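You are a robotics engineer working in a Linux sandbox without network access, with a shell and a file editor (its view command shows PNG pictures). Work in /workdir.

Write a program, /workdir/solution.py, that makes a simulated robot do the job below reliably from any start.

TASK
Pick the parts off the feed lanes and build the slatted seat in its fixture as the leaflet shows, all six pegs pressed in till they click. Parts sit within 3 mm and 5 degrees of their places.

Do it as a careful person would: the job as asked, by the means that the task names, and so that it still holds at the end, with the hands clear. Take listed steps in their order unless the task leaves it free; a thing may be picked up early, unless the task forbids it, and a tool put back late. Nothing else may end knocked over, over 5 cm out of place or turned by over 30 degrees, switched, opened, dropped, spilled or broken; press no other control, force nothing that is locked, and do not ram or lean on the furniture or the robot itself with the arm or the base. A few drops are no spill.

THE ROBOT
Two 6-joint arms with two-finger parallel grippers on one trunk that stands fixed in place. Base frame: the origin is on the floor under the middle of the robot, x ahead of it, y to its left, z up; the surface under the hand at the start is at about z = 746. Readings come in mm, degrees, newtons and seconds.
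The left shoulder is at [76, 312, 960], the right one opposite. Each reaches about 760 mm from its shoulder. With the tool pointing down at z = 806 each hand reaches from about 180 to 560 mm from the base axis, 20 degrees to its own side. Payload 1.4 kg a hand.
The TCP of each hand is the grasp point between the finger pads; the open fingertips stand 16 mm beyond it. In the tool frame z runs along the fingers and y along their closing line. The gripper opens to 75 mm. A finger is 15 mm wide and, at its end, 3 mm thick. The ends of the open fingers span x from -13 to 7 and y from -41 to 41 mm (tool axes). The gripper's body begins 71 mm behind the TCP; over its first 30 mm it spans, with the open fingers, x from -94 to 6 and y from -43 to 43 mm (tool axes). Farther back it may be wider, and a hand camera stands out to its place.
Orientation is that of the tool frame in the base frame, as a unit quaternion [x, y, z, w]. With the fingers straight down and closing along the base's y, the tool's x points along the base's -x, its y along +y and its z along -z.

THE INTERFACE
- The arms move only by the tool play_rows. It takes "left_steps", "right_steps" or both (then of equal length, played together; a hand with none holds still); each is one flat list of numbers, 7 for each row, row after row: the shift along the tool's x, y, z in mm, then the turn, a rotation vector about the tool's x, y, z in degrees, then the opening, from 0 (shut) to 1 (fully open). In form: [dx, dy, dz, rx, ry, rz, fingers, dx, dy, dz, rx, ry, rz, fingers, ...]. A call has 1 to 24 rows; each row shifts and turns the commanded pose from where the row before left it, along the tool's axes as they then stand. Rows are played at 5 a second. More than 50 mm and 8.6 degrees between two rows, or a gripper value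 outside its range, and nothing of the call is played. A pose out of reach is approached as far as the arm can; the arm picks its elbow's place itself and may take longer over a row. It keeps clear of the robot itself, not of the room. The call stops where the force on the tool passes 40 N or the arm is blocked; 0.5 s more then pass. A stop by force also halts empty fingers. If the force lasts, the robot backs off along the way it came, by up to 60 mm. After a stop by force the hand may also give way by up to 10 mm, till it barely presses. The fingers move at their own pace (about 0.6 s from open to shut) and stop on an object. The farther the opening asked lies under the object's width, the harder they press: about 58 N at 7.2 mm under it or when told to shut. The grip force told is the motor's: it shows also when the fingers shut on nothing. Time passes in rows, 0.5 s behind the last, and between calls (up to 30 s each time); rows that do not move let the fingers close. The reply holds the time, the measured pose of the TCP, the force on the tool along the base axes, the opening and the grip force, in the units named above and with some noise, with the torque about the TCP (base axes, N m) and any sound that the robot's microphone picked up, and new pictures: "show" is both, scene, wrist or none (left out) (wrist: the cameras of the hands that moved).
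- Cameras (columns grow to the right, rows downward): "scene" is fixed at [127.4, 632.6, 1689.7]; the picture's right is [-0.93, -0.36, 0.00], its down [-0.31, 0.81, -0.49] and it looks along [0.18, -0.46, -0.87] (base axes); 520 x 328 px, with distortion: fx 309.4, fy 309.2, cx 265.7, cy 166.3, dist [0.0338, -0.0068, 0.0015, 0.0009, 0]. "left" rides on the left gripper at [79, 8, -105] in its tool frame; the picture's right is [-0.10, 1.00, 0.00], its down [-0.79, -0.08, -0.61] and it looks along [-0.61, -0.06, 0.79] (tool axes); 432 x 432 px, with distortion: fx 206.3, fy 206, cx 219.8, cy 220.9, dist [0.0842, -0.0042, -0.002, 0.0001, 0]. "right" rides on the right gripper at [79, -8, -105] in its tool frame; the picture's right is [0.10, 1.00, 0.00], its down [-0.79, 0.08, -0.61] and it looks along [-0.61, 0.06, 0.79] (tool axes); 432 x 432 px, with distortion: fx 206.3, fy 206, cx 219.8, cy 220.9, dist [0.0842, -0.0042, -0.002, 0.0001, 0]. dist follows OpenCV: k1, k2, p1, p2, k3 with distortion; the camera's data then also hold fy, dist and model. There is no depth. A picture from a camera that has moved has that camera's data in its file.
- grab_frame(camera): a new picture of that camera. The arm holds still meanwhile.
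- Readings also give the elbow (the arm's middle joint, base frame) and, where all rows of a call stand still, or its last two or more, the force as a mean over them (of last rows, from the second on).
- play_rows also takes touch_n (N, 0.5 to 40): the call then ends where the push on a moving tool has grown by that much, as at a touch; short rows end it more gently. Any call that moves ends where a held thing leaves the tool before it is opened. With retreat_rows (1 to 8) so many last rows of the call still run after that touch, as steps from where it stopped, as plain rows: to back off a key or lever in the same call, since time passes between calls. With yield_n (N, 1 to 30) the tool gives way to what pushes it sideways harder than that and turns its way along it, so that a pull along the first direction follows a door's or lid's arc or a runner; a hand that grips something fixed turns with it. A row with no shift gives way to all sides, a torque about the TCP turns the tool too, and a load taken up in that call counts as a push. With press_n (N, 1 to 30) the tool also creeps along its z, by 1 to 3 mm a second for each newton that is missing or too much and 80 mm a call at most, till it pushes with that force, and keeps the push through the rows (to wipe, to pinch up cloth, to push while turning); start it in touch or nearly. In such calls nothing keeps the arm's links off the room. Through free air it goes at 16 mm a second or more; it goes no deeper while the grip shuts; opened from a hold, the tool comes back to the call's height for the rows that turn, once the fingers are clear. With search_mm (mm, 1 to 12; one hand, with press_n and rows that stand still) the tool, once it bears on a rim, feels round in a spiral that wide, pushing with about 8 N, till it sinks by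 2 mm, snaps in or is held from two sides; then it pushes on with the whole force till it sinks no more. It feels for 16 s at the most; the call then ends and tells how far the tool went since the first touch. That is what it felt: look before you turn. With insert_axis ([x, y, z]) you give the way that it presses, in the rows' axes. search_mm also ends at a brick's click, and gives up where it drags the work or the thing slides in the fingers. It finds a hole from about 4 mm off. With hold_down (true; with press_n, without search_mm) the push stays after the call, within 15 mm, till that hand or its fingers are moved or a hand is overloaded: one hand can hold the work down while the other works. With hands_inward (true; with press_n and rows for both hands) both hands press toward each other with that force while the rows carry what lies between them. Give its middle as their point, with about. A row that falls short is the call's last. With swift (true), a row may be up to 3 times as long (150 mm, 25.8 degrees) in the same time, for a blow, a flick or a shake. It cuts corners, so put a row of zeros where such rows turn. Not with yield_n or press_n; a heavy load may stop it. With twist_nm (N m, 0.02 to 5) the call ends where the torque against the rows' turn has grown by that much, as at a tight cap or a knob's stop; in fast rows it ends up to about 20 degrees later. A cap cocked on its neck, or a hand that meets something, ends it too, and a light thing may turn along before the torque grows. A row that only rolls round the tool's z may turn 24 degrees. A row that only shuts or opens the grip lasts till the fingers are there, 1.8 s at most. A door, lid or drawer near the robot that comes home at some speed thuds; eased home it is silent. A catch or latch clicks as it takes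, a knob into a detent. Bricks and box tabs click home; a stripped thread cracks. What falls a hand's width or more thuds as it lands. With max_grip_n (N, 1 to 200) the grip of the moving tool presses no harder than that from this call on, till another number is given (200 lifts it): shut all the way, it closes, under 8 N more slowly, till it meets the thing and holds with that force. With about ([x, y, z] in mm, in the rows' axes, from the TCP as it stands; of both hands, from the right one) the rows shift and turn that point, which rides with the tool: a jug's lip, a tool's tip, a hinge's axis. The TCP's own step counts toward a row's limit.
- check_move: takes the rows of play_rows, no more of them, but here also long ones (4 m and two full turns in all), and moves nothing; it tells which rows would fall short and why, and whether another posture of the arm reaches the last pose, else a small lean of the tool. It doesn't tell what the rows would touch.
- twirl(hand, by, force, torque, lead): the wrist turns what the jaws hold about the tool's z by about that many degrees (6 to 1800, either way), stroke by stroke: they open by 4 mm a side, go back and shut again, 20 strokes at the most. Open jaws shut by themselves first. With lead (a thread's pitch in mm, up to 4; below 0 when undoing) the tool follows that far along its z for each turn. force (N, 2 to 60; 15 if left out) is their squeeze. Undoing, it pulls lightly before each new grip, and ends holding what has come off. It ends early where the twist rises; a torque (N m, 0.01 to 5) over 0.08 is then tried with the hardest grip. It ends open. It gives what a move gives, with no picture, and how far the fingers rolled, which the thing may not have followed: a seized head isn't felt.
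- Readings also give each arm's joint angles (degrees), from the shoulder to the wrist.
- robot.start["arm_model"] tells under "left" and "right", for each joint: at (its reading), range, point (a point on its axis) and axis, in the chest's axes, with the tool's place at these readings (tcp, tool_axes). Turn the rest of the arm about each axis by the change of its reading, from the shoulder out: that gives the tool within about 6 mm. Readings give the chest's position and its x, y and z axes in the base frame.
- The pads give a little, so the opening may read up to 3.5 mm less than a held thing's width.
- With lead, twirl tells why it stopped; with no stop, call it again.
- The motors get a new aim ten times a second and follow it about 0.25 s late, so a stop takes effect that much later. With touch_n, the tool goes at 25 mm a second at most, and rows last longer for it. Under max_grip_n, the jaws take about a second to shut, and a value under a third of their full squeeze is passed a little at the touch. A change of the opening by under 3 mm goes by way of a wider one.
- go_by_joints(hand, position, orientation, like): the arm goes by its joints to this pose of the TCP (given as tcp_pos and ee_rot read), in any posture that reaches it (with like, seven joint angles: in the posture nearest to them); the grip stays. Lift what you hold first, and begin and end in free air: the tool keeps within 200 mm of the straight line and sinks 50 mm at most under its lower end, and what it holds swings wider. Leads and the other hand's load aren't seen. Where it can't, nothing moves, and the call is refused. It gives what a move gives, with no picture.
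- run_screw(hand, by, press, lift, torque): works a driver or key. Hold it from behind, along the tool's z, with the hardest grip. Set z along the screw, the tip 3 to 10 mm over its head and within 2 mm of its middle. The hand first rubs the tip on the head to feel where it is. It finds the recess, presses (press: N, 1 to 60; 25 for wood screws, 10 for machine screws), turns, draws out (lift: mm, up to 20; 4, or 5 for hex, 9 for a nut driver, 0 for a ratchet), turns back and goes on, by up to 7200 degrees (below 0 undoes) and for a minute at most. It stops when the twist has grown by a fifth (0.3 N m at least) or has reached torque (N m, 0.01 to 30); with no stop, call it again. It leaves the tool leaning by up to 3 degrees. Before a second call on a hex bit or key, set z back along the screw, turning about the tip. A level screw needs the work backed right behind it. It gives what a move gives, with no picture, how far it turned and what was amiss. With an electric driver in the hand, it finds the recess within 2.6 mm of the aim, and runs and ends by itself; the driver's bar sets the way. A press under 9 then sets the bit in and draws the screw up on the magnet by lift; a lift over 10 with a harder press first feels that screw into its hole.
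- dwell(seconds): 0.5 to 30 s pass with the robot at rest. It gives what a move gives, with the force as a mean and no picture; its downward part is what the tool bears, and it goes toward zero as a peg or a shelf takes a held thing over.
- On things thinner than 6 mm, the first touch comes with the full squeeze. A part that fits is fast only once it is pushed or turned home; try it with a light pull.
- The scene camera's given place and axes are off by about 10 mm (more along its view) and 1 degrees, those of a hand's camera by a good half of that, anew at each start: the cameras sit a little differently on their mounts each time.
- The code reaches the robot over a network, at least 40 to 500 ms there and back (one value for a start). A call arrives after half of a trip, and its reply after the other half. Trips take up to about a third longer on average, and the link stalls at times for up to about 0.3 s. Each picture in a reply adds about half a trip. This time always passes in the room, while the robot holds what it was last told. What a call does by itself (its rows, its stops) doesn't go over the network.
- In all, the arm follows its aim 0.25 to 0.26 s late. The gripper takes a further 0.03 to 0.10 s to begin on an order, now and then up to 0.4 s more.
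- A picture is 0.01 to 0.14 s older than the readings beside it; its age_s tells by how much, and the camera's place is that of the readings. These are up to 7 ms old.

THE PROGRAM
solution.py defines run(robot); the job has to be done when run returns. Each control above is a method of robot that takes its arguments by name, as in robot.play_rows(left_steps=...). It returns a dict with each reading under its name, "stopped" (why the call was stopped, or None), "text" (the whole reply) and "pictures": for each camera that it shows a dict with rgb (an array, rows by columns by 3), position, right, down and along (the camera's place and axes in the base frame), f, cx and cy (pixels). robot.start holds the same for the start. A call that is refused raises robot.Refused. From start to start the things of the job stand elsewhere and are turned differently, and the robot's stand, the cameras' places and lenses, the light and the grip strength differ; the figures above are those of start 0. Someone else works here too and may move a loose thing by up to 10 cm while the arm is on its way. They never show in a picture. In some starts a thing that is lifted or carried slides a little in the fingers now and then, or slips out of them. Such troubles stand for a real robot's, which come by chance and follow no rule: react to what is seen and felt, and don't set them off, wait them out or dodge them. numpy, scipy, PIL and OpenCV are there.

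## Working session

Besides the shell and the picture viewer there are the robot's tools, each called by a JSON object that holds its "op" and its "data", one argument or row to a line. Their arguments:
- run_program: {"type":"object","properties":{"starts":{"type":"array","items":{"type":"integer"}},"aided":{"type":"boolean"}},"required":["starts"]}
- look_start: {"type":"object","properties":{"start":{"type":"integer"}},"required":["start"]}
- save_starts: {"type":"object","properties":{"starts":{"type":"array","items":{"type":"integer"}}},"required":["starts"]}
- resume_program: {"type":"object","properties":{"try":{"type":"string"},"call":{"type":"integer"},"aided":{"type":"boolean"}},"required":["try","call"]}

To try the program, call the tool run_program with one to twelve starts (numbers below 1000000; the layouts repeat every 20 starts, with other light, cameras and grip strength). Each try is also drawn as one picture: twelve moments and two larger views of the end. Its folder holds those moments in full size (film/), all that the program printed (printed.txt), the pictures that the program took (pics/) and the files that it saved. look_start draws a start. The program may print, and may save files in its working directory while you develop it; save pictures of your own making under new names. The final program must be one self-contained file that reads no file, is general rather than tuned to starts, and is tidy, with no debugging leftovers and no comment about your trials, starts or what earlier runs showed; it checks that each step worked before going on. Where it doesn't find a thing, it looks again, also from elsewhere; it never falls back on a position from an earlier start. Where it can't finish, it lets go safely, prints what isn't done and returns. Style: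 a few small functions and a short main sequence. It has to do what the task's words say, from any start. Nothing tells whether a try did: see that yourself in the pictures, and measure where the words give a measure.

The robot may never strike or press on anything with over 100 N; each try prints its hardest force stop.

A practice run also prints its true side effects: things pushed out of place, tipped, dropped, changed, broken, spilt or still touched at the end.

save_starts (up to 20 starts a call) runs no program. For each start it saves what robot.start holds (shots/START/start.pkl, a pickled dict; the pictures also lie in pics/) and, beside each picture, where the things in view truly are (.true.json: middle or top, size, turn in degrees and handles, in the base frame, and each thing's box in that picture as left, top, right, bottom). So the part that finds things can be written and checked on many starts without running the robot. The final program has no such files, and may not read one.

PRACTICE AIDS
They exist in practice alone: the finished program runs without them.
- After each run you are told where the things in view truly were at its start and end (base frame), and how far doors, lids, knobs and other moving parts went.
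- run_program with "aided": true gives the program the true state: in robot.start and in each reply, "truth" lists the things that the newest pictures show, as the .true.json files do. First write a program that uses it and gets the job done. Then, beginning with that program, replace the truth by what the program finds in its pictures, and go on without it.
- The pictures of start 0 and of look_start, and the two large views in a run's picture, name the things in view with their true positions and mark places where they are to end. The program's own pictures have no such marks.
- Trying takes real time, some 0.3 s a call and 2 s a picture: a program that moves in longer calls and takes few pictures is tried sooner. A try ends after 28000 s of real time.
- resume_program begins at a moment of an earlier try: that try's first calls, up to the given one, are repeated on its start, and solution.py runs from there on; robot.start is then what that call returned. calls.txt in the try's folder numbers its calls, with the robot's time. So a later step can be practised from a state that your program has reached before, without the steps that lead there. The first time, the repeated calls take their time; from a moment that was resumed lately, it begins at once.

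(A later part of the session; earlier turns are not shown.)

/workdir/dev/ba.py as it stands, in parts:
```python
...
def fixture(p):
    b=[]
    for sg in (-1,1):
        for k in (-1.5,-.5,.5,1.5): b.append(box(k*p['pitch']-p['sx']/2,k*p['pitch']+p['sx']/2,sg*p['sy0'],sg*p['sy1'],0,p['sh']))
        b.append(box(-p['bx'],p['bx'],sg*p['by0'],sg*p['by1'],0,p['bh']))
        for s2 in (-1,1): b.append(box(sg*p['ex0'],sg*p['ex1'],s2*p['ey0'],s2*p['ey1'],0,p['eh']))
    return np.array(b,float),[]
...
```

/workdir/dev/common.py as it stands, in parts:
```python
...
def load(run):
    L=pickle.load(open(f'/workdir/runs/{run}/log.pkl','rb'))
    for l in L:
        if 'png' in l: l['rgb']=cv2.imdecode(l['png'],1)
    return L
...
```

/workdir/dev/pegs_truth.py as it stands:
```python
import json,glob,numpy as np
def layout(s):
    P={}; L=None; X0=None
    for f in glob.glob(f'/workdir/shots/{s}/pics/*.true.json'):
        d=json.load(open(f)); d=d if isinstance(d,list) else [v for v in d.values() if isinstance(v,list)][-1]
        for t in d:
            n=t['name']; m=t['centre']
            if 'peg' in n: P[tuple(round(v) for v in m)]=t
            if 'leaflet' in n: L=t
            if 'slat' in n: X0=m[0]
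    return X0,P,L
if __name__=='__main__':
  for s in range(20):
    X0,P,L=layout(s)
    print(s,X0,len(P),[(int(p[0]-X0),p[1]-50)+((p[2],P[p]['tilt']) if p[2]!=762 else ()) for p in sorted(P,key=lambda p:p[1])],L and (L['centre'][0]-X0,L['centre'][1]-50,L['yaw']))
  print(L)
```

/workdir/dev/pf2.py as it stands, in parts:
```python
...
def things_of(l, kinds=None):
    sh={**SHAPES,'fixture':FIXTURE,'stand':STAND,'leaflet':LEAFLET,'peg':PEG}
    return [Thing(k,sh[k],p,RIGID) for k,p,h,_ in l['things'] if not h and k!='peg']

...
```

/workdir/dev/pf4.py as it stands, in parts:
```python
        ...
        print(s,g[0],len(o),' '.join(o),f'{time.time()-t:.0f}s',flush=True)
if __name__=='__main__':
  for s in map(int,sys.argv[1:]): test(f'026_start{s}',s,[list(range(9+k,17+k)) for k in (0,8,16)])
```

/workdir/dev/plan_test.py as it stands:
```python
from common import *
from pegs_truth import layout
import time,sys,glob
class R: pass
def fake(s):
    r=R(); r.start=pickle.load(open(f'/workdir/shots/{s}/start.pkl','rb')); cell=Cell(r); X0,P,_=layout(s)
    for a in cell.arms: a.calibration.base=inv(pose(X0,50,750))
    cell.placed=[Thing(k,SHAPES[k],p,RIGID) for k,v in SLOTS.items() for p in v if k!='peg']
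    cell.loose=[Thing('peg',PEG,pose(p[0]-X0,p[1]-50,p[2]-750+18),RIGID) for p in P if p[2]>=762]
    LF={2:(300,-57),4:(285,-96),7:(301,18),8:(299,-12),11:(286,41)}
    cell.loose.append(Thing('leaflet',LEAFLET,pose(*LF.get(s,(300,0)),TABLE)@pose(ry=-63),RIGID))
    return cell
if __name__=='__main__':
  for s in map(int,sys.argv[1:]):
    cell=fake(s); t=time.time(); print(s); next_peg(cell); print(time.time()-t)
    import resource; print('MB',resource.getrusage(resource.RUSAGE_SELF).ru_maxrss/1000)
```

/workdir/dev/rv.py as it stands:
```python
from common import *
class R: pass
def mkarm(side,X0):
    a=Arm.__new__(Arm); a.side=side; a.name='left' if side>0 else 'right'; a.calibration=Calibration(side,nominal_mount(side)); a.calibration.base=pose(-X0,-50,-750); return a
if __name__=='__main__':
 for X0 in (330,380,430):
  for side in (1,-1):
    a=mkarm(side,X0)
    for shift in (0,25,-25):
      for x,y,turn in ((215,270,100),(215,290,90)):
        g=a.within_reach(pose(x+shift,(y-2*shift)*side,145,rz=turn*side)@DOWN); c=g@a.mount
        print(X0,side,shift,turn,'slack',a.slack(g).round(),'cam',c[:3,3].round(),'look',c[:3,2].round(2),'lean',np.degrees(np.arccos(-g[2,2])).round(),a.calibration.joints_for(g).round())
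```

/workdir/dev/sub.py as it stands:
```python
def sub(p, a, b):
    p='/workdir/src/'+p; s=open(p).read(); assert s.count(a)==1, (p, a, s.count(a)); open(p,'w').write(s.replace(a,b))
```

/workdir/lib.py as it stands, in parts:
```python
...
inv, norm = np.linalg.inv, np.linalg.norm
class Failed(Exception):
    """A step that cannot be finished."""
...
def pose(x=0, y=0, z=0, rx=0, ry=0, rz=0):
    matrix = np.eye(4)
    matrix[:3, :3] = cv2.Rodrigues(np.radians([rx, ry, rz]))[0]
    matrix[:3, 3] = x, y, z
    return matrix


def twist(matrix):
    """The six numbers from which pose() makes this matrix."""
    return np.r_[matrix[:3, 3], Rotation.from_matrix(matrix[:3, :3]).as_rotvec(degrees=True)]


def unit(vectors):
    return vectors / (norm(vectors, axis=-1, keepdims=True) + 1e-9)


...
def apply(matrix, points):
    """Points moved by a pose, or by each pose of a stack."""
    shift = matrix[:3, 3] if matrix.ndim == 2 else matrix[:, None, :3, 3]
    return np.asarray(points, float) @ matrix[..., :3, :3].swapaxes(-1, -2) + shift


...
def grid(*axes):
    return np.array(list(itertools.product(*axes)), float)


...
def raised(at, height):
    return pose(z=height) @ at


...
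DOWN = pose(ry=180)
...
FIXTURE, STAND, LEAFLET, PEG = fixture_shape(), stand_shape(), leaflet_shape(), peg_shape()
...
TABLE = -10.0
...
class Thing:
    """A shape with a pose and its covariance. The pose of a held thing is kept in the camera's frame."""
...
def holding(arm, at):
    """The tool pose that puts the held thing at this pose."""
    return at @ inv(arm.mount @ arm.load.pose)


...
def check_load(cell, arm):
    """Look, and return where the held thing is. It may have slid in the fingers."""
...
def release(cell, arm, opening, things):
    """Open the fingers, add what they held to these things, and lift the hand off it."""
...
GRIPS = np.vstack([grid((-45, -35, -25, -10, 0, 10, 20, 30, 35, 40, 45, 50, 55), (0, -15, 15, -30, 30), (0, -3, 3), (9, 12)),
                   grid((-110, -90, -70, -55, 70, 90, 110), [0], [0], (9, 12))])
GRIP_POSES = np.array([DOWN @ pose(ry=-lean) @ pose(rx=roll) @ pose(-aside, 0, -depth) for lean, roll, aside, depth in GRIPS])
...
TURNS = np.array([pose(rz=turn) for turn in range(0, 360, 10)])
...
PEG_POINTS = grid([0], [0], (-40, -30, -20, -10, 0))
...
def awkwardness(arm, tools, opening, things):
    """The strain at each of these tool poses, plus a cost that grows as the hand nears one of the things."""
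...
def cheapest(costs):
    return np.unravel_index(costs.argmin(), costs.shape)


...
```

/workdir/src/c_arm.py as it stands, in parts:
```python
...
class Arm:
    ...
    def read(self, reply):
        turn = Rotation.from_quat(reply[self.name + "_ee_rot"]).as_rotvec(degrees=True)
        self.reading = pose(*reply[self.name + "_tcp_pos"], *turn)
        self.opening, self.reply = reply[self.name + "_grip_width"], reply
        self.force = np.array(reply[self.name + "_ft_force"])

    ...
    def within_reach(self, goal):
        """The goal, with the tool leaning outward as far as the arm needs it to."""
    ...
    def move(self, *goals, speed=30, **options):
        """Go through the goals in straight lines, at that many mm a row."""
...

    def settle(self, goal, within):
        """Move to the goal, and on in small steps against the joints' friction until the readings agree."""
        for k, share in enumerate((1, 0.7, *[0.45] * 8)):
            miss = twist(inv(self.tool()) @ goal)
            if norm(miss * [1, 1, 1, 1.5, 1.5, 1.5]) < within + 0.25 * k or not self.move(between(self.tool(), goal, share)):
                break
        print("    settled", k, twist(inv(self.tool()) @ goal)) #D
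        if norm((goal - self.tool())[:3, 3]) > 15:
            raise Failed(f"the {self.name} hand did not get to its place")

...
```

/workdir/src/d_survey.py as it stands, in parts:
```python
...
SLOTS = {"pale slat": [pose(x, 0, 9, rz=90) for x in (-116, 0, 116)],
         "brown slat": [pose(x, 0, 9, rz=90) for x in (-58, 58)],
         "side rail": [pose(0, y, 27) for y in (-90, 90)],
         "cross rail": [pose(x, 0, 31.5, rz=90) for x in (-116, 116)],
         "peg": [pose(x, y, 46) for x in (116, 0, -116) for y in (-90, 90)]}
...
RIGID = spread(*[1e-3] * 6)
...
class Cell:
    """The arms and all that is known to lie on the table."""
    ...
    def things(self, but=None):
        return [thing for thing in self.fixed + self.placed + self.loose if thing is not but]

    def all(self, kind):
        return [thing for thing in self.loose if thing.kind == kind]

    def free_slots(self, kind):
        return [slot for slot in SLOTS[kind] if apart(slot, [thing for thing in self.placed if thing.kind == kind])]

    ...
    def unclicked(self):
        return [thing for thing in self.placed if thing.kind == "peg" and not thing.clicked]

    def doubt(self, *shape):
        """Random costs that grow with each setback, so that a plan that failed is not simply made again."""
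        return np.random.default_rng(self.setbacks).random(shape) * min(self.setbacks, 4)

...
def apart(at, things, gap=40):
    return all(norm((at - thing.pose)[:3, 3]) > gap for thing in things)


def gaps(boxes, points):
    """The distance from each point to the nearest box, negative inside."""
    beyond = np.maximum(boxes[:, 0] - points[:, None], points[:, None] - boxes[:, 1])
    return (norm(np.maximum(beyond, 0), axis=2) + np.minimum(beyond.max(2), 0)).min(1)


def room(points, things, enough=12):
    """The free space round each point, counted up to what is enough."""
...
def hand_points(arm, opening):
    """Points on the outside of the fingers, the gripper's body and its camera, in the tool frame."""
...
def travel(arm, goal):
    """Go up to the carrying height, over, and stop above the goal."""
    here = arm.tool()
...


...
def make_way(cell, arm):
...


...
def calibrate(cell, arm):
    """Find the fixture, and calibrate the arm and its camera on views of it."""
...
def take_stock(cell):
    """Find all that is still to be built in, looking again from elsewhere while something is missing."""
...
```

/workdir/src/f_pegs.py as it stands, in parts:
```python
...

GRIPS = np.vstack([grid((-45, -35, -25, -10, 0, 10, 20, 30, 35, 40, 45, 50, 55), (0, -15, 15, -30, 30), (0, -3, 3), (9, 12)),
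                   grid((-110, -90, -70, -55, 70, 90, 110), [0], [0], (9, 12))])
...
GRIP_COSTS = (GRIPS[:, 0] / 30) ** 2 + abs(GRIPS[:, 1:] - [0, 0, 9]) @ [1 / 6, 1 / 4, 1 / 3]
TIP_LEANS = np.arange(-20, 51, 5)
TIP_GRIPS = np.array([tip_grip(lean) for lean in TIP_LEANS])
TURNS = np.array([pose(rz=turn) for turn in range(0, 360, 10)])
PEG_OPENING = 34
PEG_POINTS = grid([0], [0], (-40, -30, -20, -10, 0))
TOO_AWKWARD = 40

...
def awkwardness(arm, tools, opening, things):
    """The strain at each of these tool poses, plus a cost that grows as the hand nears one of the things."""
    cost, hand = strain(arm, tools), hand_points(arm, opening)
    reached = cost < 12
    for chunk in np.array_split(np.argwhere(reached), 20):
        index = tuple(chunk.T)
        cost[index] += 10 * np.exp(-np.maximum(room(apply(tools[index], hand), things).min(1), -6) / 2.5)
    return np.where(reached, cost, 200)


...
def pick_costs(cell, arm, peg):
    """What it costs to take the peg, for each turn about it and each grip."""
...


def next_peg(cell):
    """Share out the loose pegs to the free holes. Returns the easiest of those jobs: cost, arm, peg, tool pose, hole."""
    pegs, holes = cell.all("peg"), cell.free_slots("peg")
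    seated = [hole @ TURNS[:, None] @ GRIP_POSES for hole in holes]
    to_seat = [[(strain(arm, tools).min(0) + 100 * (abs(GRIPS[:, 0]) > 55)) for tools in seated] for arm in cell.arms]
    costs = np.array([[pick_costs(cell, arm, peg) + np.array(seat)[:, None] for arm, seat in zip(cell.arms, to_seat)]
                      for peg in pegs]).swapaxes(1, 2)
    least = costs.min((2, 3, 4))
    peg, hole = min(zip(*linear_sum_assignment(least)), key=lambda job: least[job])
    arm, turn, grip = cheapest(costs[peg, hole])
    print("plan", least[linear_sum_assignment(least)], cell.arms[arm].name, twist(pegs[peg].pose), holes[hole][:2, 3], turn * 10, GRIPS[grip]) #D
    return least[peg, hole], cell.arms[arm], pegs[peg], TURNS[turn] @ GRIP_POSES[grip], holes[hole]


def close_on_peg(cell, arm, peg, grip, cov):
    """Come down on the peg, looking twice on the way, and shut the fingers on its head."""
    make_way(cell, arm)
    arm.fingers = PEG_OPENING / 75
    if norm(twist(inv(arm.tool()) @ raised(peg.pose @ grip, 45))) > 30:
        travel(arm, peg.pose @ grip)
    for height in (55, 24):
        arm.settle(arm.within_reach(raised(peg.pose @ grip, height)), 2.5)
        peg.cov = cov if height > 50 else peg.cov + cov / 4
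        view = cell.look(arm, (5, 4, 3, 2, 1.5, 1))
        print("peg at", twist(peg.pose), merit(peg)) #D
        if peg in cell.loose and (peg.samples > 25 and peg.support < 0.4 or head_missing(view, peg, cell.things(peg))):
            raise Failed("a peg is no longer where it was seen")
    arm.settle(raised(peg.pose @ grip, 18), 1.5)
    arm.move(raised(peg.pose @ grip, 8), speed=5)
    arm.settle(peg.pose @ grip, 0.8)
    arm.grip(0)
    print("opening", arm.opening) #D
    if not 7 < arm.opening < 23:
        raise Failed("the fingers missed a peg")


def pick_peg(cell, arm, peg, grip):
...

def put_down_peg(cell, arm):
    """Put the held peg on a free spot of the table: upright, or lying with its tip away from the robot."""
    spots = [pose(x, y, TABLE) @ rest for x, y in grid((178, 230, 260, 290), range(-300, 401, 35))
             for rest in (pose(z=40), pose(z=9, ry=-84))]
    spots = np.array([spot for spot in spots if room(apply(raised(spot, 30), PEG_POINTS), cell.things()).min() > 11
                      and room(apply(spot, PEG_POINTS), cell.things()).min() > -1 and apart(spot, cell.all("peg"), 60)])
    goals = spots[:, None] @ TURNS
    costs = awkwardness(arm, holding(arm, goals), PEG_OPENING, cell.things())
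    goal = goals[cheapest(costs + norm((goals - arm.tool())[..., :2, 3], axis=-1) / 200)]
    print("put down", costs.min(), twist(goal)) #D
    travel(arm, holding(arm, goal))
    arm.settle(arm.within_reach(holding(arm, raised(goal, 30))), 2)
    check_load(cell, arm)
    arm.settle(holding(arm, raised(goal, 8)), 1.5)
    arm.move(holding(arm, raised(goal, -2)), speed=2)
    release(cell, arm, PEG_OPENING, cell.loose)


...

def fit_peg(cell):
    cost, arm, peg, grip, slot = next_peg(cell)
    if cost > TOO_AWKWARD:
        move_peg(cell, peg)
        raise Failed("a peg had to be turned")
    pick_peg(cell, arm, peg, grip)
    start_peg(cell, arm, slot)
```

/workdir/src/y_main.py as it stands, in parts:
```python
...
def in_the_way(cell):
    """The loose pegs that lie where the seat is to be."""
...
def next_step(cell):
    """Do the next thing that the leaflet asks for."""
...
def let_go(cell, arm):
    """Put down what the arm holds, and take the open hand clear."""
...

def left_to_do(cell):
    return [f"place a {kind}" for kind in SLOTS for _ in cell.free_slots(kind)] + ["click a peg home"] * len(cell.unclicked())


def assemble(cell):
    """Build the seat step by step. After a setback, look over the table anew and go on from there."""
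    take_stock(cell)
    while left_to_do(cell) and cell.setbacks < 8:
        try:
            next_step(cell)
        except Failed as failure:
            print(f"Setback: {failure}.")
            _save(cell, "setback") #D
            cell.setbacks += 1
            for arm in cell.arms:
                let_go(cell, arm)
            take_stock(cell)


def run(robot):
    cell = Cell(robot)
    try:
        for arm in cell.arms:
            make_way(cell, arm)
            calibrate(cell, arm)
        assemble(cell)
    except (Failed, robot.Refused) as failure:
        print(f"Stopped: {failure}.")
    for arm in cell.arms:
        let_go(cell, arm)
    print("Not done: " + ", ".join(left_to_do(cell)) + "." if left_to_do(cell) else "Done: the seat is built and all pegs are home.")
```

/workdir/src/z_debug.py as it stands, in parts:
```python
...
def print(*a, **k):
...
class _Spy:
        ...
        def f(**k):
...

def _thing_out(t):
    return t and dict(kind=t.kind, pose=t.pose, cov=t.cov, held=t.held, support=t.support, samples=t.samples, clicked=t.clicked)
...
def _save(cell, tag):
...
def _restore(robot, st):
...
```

View /workdir/v/a.png

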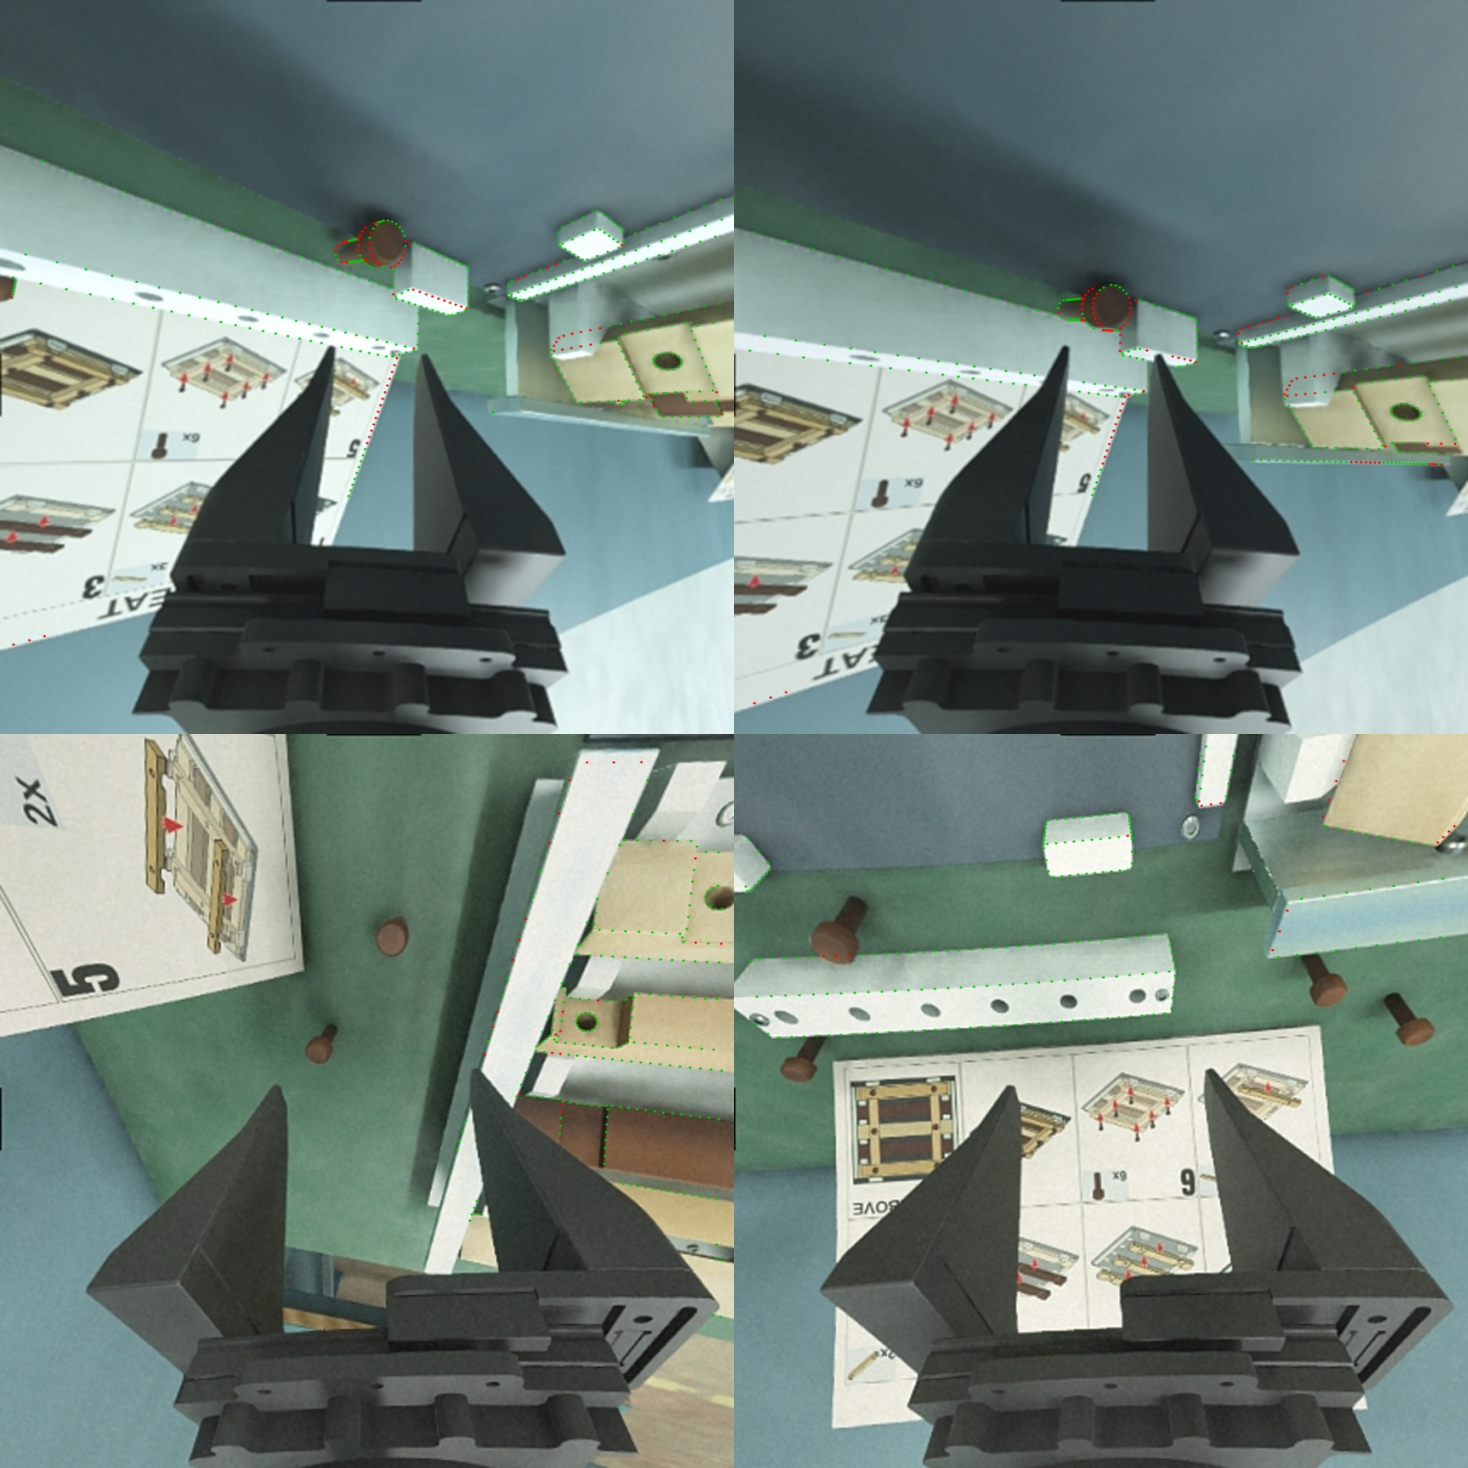

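```bash
cd /workdir/dev && cat > t4.py <<'E'
from common import *
from rv import mkarm
from pf2 import things_of
L=load('027_start28'); l=L[-1]; th=things_of(l); peg=[Thing('peg',PEG,p,RIGID) for k,p,h,_ in l['things'] if k=='peg' and p[2,2]<.9][0]
a=mkarm(-1,330); g=[i for i,r in enumerate(GRIPS) if (r==[-25,-30,3,12]).all()][0]
tool=peg.pose@TURNS[20]@GRIP_POSES[g]; print(tool.round(2))
H=hand_points(a,34)
for h in (0,4,8,12,16):
    P=apply(raised(tool,h),H); f=room(P,th); own=gaps(PEG.boxes,apply(inv(peg.pose),P))
    print(h,f.min().round(1),H[f.argmin()],P[f.argmin()].round(),own.min().round(1),H[own.argmin()])
E
python3 t4.py; cd ..; python3 vw.py v/a.png 1 1 runs/027_start28/film/11_187s.png
```

```text
[[ -0.64  -0.5    0.58 131.62]
 [ -0.35   0.86   0.36  49.41]
 [ -0.68   0.02  -0.73  20.57]
 [  0.     0.     0.     1.  ]]
0 1.2 [-6. 17. 16.] [136.  72.  13.] 7.2 [ 7. 17. 12.]
4 1.2 [-6. 17. 16.] [136.  72.  17.] 7.0 [ 7. 17. 16.]
8 1.2 [-6. 17. 16.] [136.  72.  21.] 6.8 [  7. -17.  16.]
12 2.0 [-6. 17. 16.] [136.  72.  25.] 8.2 [ 7. 17. 16.]
16 4.8 [-3. 17. 16.] [134.  71.  27.] 10.2 [  7. -17.  16.]
```

View /workdir/v/a.png

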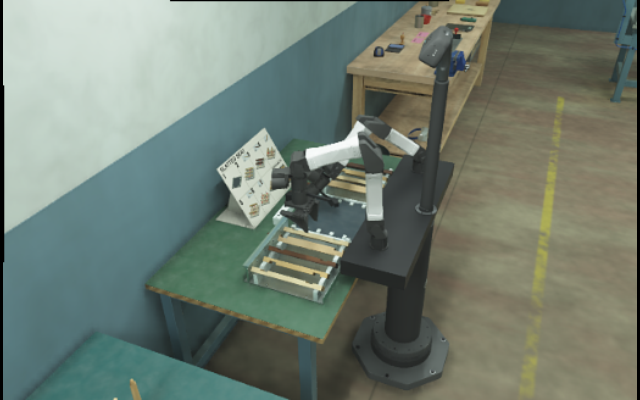

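```bash
cd /workdir/dev && cat > t5.py <<'E'
from common import *
from plan_test import fake
import time
G=grid((-55,-45,-35,-25,40,45,50,55,60),(0,-15,15),(0,),(9,12))
GP=np.array([DOWN @ pose(ry=-lean) @ pose(rx=roll) @ pose(-aside, 0, -depth) for lean, roll, aside, depth in G])
for s in (8,13,7):
    cell=fake(s); cell.loose=[t for t in cell.loose if t.kind!='peg']
    print('layout',s)
    seat={}
    for a in cell.arms:
        seat[a.name]=np.array([awkwardness(a,raised(h,14)@TURNS[:,None]@GP,26,cell.things()).min(0) for h in SLOTS['peg']])
        print(a.name); 
        for lean in np.unique(G[:,0]): print('  ',lean,seat[a.name][:,(G[:,0]==lean)&(G[:,1]==0)].min(1).round(1))
    for x,y in ((230,-230),(230,230),(265,-100),(178,0),(0,-240),(0,260)):
        row=[]
        for yaw in range(0,360,45):
            p=pose(x,y,TABLE+9,rz=yaw)@pose(ry=-84)
            if room(apply(p,PEG_POINTS),cell.things()).min()<3: row.append('   -    '); continue
            best=(999,)
            for a in cell.arms:
                c=awkwardness(a,p@TURNS[[0,1,17,18,19,35],None]@GP,34,cell.things())+seat[a.name].min(0)+abs(G[:,1])/6
                i=cheapest(c); best=min(best,(c[i],G[i[1],0]))
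            row.append(f'{best[0]:4.0f}/{best[1]:3.0f}')
        print((x,y),*row)
E
python3 t5.py
```

```text
layout 8
right
   -55.0 [31.6 40.5  0.1 31.8  0.1  0.1]
   -45.0 [ 0.1 20.6  0.1  1.3  0.1  0.1]
   -35.0 [0.1 0.6 0.1 0.1 0.1 0.1]
   -25.0 [0.1 1.9 0.1 0.1 0.1 0.1]
   40.0 [0.1 0.1 0.1 0.1 0.1 0.1]
   45.0 [0.1 0.1 0.1 0.1 0.1 0.1]
   50.0 [0.1 0.1 0.1 0.1 0.1 0.1]
   55.0 [0.1 0.1 0.1 0.1 0.1 0.1]
   60.0 [0.1 0.1 0.1 0.1 0.1 0.1]
left
   -55.0 [15.   2.4 19.9  0.1  0.1  0.1]
   -45.0 [0.3 0.1 0.2 0.1 0.1 0.1]
   -35.0 [0.1 0.1 0.1 0.1 0.1 0.1]
   -25.0 [0.1 0.1 0.1 0.1 0.1 0.1]
   40.0 [0.1 0.1 0.1 0.1 0.1 0.1]
   45.0 [0.1 0.1 0.1 0.1 0.1 0.1]
   50.0 [0.1 0.1 0.1 0.1 0.1 0.1]
   55.0 [0.1 0.1 0.1 0.1 0.1 0.1]
   60.0 [0.1 0.1 0.1 0.1 0.1 0.1]
(230, -230)    4/-55   22/-55    3/ 60   54/ 60  200/-25  200/-25    9/-55    9/-55
(230, 230)    4/-55    9/-55    4/-55  200/-25  200/-25  200/-25    3/ 60   22/-55
(265, -100)    -       28/-55   19/ 50    -        -        -      110/-25   38/-45
(178, 0)    -        -        9/-55    -        -        -        9/-55    -    
(0, -240)    4/ 60    4/-55    3/ 60    3/ 60    3/ 60    3/ 60    4/-55    3/ 60
(0, 260)    6/-55    4/-55    3/ 60    3/ 60    3/ 60    3/ 60    3/ 60    4/ 55
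layout 13
right
   -55.0 [ 31.6 200.    0.1  31.7   0.1   0.1]
   -45.0 [  0.1 122.1   0.1   1.2   0.1   0.1]
   -35.0 [  0.1 200.    0.1   0.1   0.1   0.1]
   -25.0 [  0.1 200.    0.1   0.2   0.1   0.1]
   40.0 [0.1 0.1 0.1 0.1 0.1 0.1]
   45.0 [0.1 0.1 0.1 0.1 0.1 0.1]
   50.0 [0.1 0.1 0.1 0.1 0.1 0.1]
   55.0 [0.1 0.1 0.1 0.1 0.1 0.1]
   60.0 [0.1 0.1 0.1 0.1 0.1 0.1]
left
   -55.0 [15.   2.4 19.8  0.1  0.1  0.1]
   -45.0 [0.3 0.1 0.1 0.1 0.1 0.1]
   -35.0 [0.1 0.1 0.1 0.1 0.1 0.1]
   -25.0 [0.1 0.1 0.1 0.1 0.1 0.1]
   40.0 [0.1 0.1 0.1 0.1 0.1 0.1]
   45.0 [0.1 0.1 0.1 0.1 0.1 0.1]
   50.0 [0.1 0.1 0.1 0.1 0.1 0.1]
   55.0 [0.1 0.1 0.1 0.1 0.1 0.1]
   60.0 [0.1 0.1 0.1 0.1 0.1 0.1]
(230, -230)    4/-55   22/-55   10/-55  200/-35  200/-35  200/-35   34/-55   13/-55
(230, 230)    4/-55    9/-55   16/-55  200/-35  200/-35  200/-35   10/-55   22/-55
(265, -100)    -      108/-35  113/-25    -        -        -      113/-25  110/-25
(178, 0)    -        -       17/-55    -        -        -        9/-55    -    
(0, -240)    6/-55    4/-55    3/ 60    3/ 60    3/ 60    3/ 60    4/-55    3/ 60
(0, 260)    6/-55    4/-55    3/ 60    3/ 60    3/ 60    3/ 60    3/ 60    4/-55
layout 7
right
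   -55.0 [ 31.7 200.    0.1  33.    0.1   0.1]
   -45.0 [  0.1 200.    0.1   0.8   0.1   0.1]
   -35.0 [  0.1 200.    0.1   0.8   0.1   0.1]
   -25.0 [  0.1 200.    0.1   1.    0.1   0.1]
   40.0 [  0.1 200.    0.1   0.1   0.1   0.1]
   45.0 [0.1 0.1 0.1 0.1 0.1 0.1]
   50.0 [0.1 0.1 0.1 0.1 0.1 0.1]
   55.0 [0.1 0.1 0.1 0.1 0.1 0.1]
   60.0 [0.1 0.1 0.1 0.1 0.1 0.1]
left
   -55.0 [15.2  2.4 19.9  0.1  0.1  0.1]
   -45.0 [17.6  0.1  0.1  0.1  0.1  0.1]
   -35.0 [7.  0.1 0.1 0.1 0.1 0.1]
   -25.0 [7.3 0.1 0.1 0.1 0.1 0.1]
   40.0 [0.1 0.1 0.1 0.1 0.1 0.1]
   45.0 [0.1 0.1 0.1 0.1 0.1 0.1]
   50.0 [0.1 0.1 0.1 0.1 0.1 0.1]
   55.0 [0.1 0.1 0.1 0.1 0.1 0.1]
   60.0 [0.1 0.1 0.1 0.1 0.1 0.1]
(230, -230)    6/-45  110/-35   46/-45  200/-35  200/-35  200/-35  116/-55  110/-25
(230, 230)    4/-55   25/-55  113/-45  200/-35  200/-35  200/-35  113/-25   23/-55
(265, -100)    -      110/-25  113/-25    -        -        -      200/-35  113/-25
(178, 0)    -        -       81/-45    -        -        -       20/-45    -    
(0, -240)    6/-55    4/-55    3/ 60    3/ 60   13/ 60   11/ 60   10/-55    3/ 60
(0, 260)    6/-55    4/-55    3/ 60    3/ 60   11/ 60    3/ 60    3/ 60    4/-55
```

```bash
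cd /workdir/dev && python3 - <<'E'
from sub import sub
s=open('/workdir/src/f_pegs.py').read()
a=s.index('GRIPS = np.vstack'); b=s.index('TIP_LEANS =')
s=s[:a]+'''def peg_grip(lean, roll=0, aside=0, depth=9, along=0):
    return pose(z=-along) @ DOWN @ pose(ry=-lean) @ pose(rx=roll) @ pose(-aside, 0, -depth)


HEAD_GRIPS = grid((-45, -30, -10, 0, 10, 20, 30, 35, 40, 45, 50, 55, 60), (0, -15, 15, -30, 30), (0, -3, 3), (9, 12), [0])
GRIPS = np.vstack([HEAD_GRIPS, grid((-110, -90, -70, -55, -40, 70, 90, 110), (0, -15, 15), [0], (10, 13), (18, 28))])
GRIP_POSES, ON_SHAFT = np.array([peg_grip(*grip) for grip in GRIPS]), GRIPS[:, 4] > 0
GRIP_COSTS = (np.where(ON_SHAFT, 10, (GRIPS[:, 0] / 30) ** 2 + np.maximum(-GRIPS[:, 0], 0) / 6)
              + abs(GRIPS[:, 1:4] - [0, 0, 9]) @ [1 / 6, 1 / 4, 1 / 3])
'''+s[b:]
a=s.index('def put_down_peg('); b=s.index('def fit_peg(')
s=s[:a]+'''def resting_places(cell):
    """Free places for a peg, each with a cost: upright on the table, or else lying in the middle of the fixture."""
    spots = [pose(x, y, TABLE + 40) for x, y in grid((178, 230, 260), range(-300, 401, 35))]
    spots += [pose(x, y, z + 9, rz=turn) @ pose(ry=-84) for x, y, z, turn in grid((-58, 0, 58), (-30, 30), (0, 18), (90, 180, 270))]
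    spots = np.array([spot for spot in spots if room(apply(raised(spot, 15), PEG_POINTS), cell.things()).min() > 11
                      and -1 < room(apply(spot, PEG_POINTS), cell.things())[0] < 6 and apart(spot, cell.all("peg"), 60)])
    later = spots[:, None] @ np.concatenate([TURNS[::3] @ peg_grip(lean, depth=12) for lean in (10, 35, 60)])
    costs = np.min([awkwardness(arm, later, PEG_OPENING, cell.things()) for arm in cell.arms], axis=(0, 2))
    return spots, costs + 10 * (spots[:, 2, 2] < 0.9)


def put_down_peg(cell, arm):
    """Put the held peg where its head can be taken with ease."""
    spots, costs = resting_places(cell)
    goals = spots[:, None] @ TURNS
    costs = costs[:, None] + awkwardness(arm, holding(arm, goals), PEG_OPENING, cell.things())
    goal = goals[cheapest(costs + norm((goals - arm.tool())[..., :2, 3], axis=-1) / 200 + cell.doubt(len(spots), 1))]
    print("put down", costs.min(), twist(goal)) #D
    travel(arm, holding(arm, goal))
    arm.settle(arm.within_reach(holding(arm, raised(goal, 30))), 2)
    check_load(cell, arm)
    arm.settle(holding(arm, raised(goal, 8)), 1.5)
    arm.move(holding(arm, raised(goal, -4)), speed=2)
    release(cell, arm, PEG_OPENING, cell.loose)


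def move_peg(cell, peg):
    """Take a peg that is in the way, or lies so that it cannot be brought into a hole, to a better place."""
    costs = np.array([pick_costs(cell, arm, peg) for arm in cell.arms])
    arm, turn, grip = cheapest(costs)
    print("move peg", costs.min(), arm, turn * 10, GRIPS[grip]) #D
    if costs.min() > 2 * TOO_AWKWARD:
        raise Failed("a peg lies where the hands cannot take it")
    pick_peg(cell, cell.arms[arm], peg, TURNS[turn] @ GRIP_POSES[grip])
    put_down_peg(cell, cell.arms[arm])
    take_stock(cell)


'''+s[b:]
open('/workdir/src/f_pegs.py','w').write(s)
sub('f_pegs.py','''    if cost > TOO_AWKWARD:
        move_peg(cell, peg)
        raise Failed("a peg had to be turned")
''','''    if cost > TOO_AWKWARD and peg.pose[2, 2] < 0.9:
        return move_peg(cell, peg)
    if cost > 2 * TOO_AWKWARD:
        raise Failed("a peg stands where the hands cannot take it")
''')
sub('f_pegs.py','TOO_AWKWARD = 40','TOO_AWKWARD = 25')
sub('f_pegs.py','PEG_OPENING = 34','PEG_OPENING = 32')
sub('f_pegs.py','100 * (abs(GRIPS[:, 0]) > 55)','100 * ON_SHAFT')
sub('f_pegs.py','10 * np.exp(-np.maximum(room(apply(tools[index], hand), things).min(1), -6) / 2.5)','18 * np.exp(-np.maximum(room(apply(tools[index], hand), things).min(1), -5) / 2.1)')
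sub('f_pegs.py','''def close_on_peg(cell, arm, peg, grip, cov):
    """Come down on the peg, looking twice on the way, and shut the fingers on its head."""
''','''def above(tool, height):
    """The tool's pose on its way up, with no shift along the fingers' closing line."""
    return pose(*height * unit([0, 0, 1] - tool[:3, 1] * tool[2, 1])) @ tool


def close_on_peg(cell, arm, peg, grip, cov):
    """Come down on the peg, looking twice on the way, and shut the fingers on it."""
''')
sub('f_pegs.py','''    arm.settle(raised(peg.pose @ grip, 18), 1.5)
    arm.move(raised(peg.pose @ grip, 8), speed=5)
    arm.settle(peg.pose @ grip, 0.8)
''','''    arm.settle(above(peg.pose @ grip, 18), 1.5)
    arm.move(above(peg.pose @ grip, 8), speed=5)
    arm.settle(peg.pose @ grip, 0.8, most=5)
''')
sub('f_pegs.py','if not 7 < arm.opening < 23:','if not 5 < arm.opening < 23:')
sub('c_arm.py','def settle(self, goal, within):','def settle(self, goal, within, most=15):')
sub('c_arm.py','[:3, 3]) > 15:','[:3, 3]) > most:')
sub('d_survey.py','''        """Random costs that grow with each setback, so that a plan that failed is not simply made again."""
        return np.random.default_rng(self.setbacks).random(shape) * min(self.setbacks, 4)''','''        """Random costs that grow with each step that gained nothing, so that a plan that failed is not made again."""
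        return np.random.default_rng(self.setbacks).random(shape) * self.setbacks''')
s=open('/workdir/src/y_main.py').read()
a=s.index('def left_to_do(')
s=s[:a]+'''def left_to_do(cell):
    places = [f"place a {kind}" for kind in SLOTS for _ in cell.free_slots(kind)]
    return places + ["click a peg home"] * (len(cell.free_slots("peg")) + len(cell.unclicked()))


def assemble(cell):
    """Build the seat step by step. After a setback, look over the table anew and go on from there."""
    take_stock(cell)
    while left_to_do(cell) and cell.setbacks < 7:
        before = len(left_to_do(cell))
        try:
            next_step(cell)
        except Failed as failure:
            print(f"Setback: {failure}.")
            _save(cell, "setback") #D
            for arm in cell.arms:
                let_go(cell, arm)
            take_stock(cell)
        cell.setbacks = 0 if len(left_to_do(cell)) < before else cell.setbacks + 1


def withdraw(cell, arm):
    """Take the hand clear at the end, with its fingers open."""
    try:
        let_go(cell, arm)
    except (Failed, cell.robot.Refused):
        arm.load = None
        arm.grip(75)
        arm.move(arm.within_reach(raised(arm.tool(), 80)))


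def run(robot):
    cell = Cell(robot)
    try:
        for arm in cell.arms:
            make_way(cell, arm)
            calibrate(cell, arm)
        assemble(cell)
    except (Failed, robot.Refused) as failure:
        print(f"Stopped: {failure}.")
    for arm in cell.arms:
        withdraw(cell, arm)
    undone = ", ".join(left_to_do(cell))
    print(f"Not done: {undone}." if undone else "Done: the seat is built and all pegs are home.")
'''
open('/workdir/src/y_main.py','w').write(s)
E
cd .. && sh mk.sh && cd dev && cat > t6.py <<'E'
from common import *
import time
src=open('/workdir/src/z_debug.py').read(); exec(src[src.index('def _thing_out'):]); _C=[0]
class R: pass
def restored(run,call):
    r=R(); r.start=pickle.load(open('/workdir/shots/0/start.pkl','rb'))
    return _restore(r,pickle.load(open(f'/workdir/runs/{run}/state{call:04d}.pkl','rb')))
if __name__=='__main__':
  for run,call in (('027_start28',66),('027_start33',44)):
    cell=restored(run,call); peg=in_the_way(cell)[0]
    for step in range(3):
        t=time.time(); costs=np.array([pick_costs(cell,a,peg) for a in cell.arms]); arm,turn,grip=cheapest(costs); a=cell.arms[arm]
        tool=peg.pose@TURNS[turn]@GRIP_POSES[grip]
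        print(run,'pick',costs.min().round(1),a.name,turn*10,GRIPS[grip],'room',room(apply(tool,hand_points(a,32)),cell.things(peg)).min().round(1),'z',tool[:3,2],'head-only',costs[...,~ON_SHAFT].min().round(1),round(time.time()-t,1))
        cell.loose.remove(peg); a.load=Thing('peg',PEG,inv(tool@a.mount)@peg.pose,RIGID,True)
        spots,c=resting_places(cell); goals=spots[:,None]@TURNS; c2=c[:,None]+awkwardness(a,holding(a,goals),32,cell.things()); i=cheapest(c2)
        print('  put',len(spots),c[i[0]].round(1),c2.min().round(1),goals[i][:3,3],goals[i][:3,2],round(time.time()-t,1))
        peg=Thing('peg',PEG,goals[i],RIGID); cell.loose.append(peg); a.load=None
E
python3 t6.py
```

```text
027_start28 pick 14.6 left 170 [-70.   0.   0.  13.  28.] room 3.6 z [ 0.02  0.15 -0.99] head-only 17.1 4.5
  put 45 15.0 23.9 [58. 30.  9.] [0.   0.99 0.1 ] 5.0
027_start28 pick 8.1 left 350 [55.  0. -3. 12.  0.] room 4.0 z [-0.   -0.48 -0.87] head-only 8.1 2.3
  put 45 0.1 0.1 [178. -20.  30.] [0. 0. 1.] 3.0
027_start28 pick 0.4 left 10 [10.  0.  0.  9.  0.] room 12.0 z [ 0.17  0.03 -0.98] head-only 0.4 3.2
  put 45 0.1 0.1 [178. 120.  30.] [0. 0. 1.] 3.7
027_start33 pick 15.7 left 150 [-10.  30.   3.  12.   0.] room 2.6 z [ 0.32 -0.59 -0.74] head-only 15.7 5.1
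  put 37 0.1 0.1 [260. 155.  30.] [0. 0. 1.] 5.5
027_start33 pick 1.1 left 80 [30.  0.  0.  9.  0.] room 12.0 z [ 0.5  -0.   -0.87] head-only 1.1 1.1
  put 37 0.1 0.1 [178. 120.  30.] [0. 0. 1.] 1.5
027_start33 pick 0.2 left 60 [10.  0.  0.  9.  0.] room 12.0 z [ 0.17 -0.03 -0.98] head-only 0.2 2.1
  put 37 0.1 0.1 [178. 120.  30.] [0. 0. 1.] 2.5
```

```bash
cd /workdir; ls; wc -l src/*; cat mk.sh
```

```text
__pycache__
dev
lib.py
mk.sh
pics
res.sh
runs
shots
solution.py
src
src_bak1
src_bak2
src_bak3
start0
v
vw.py
    11 src/_res.txt
   211 src/a_geom.py
   167 src/b_see.py
   231 src/c_arm.py
   331 src/d_survey.py
   167 src/e_parts.py
   214 src/f_pegs.py
    16 src/x_fric.txt
     8 src/x_peg1.txt
    16 src/x_probe.txt
    85 src/y_main.py
    81 src/z_debug.py
  1538 total
cd /workdir/src; cat [a-y]_*.py > ../lib.py
if [ "$1" = final ]; then grep -v '#D$' ../lib.py > ../solution.py; else cat ../lib.py z_debug.py ${1:-} > ../solution.py; fi
python3 -m py_compile ../solution.py
```

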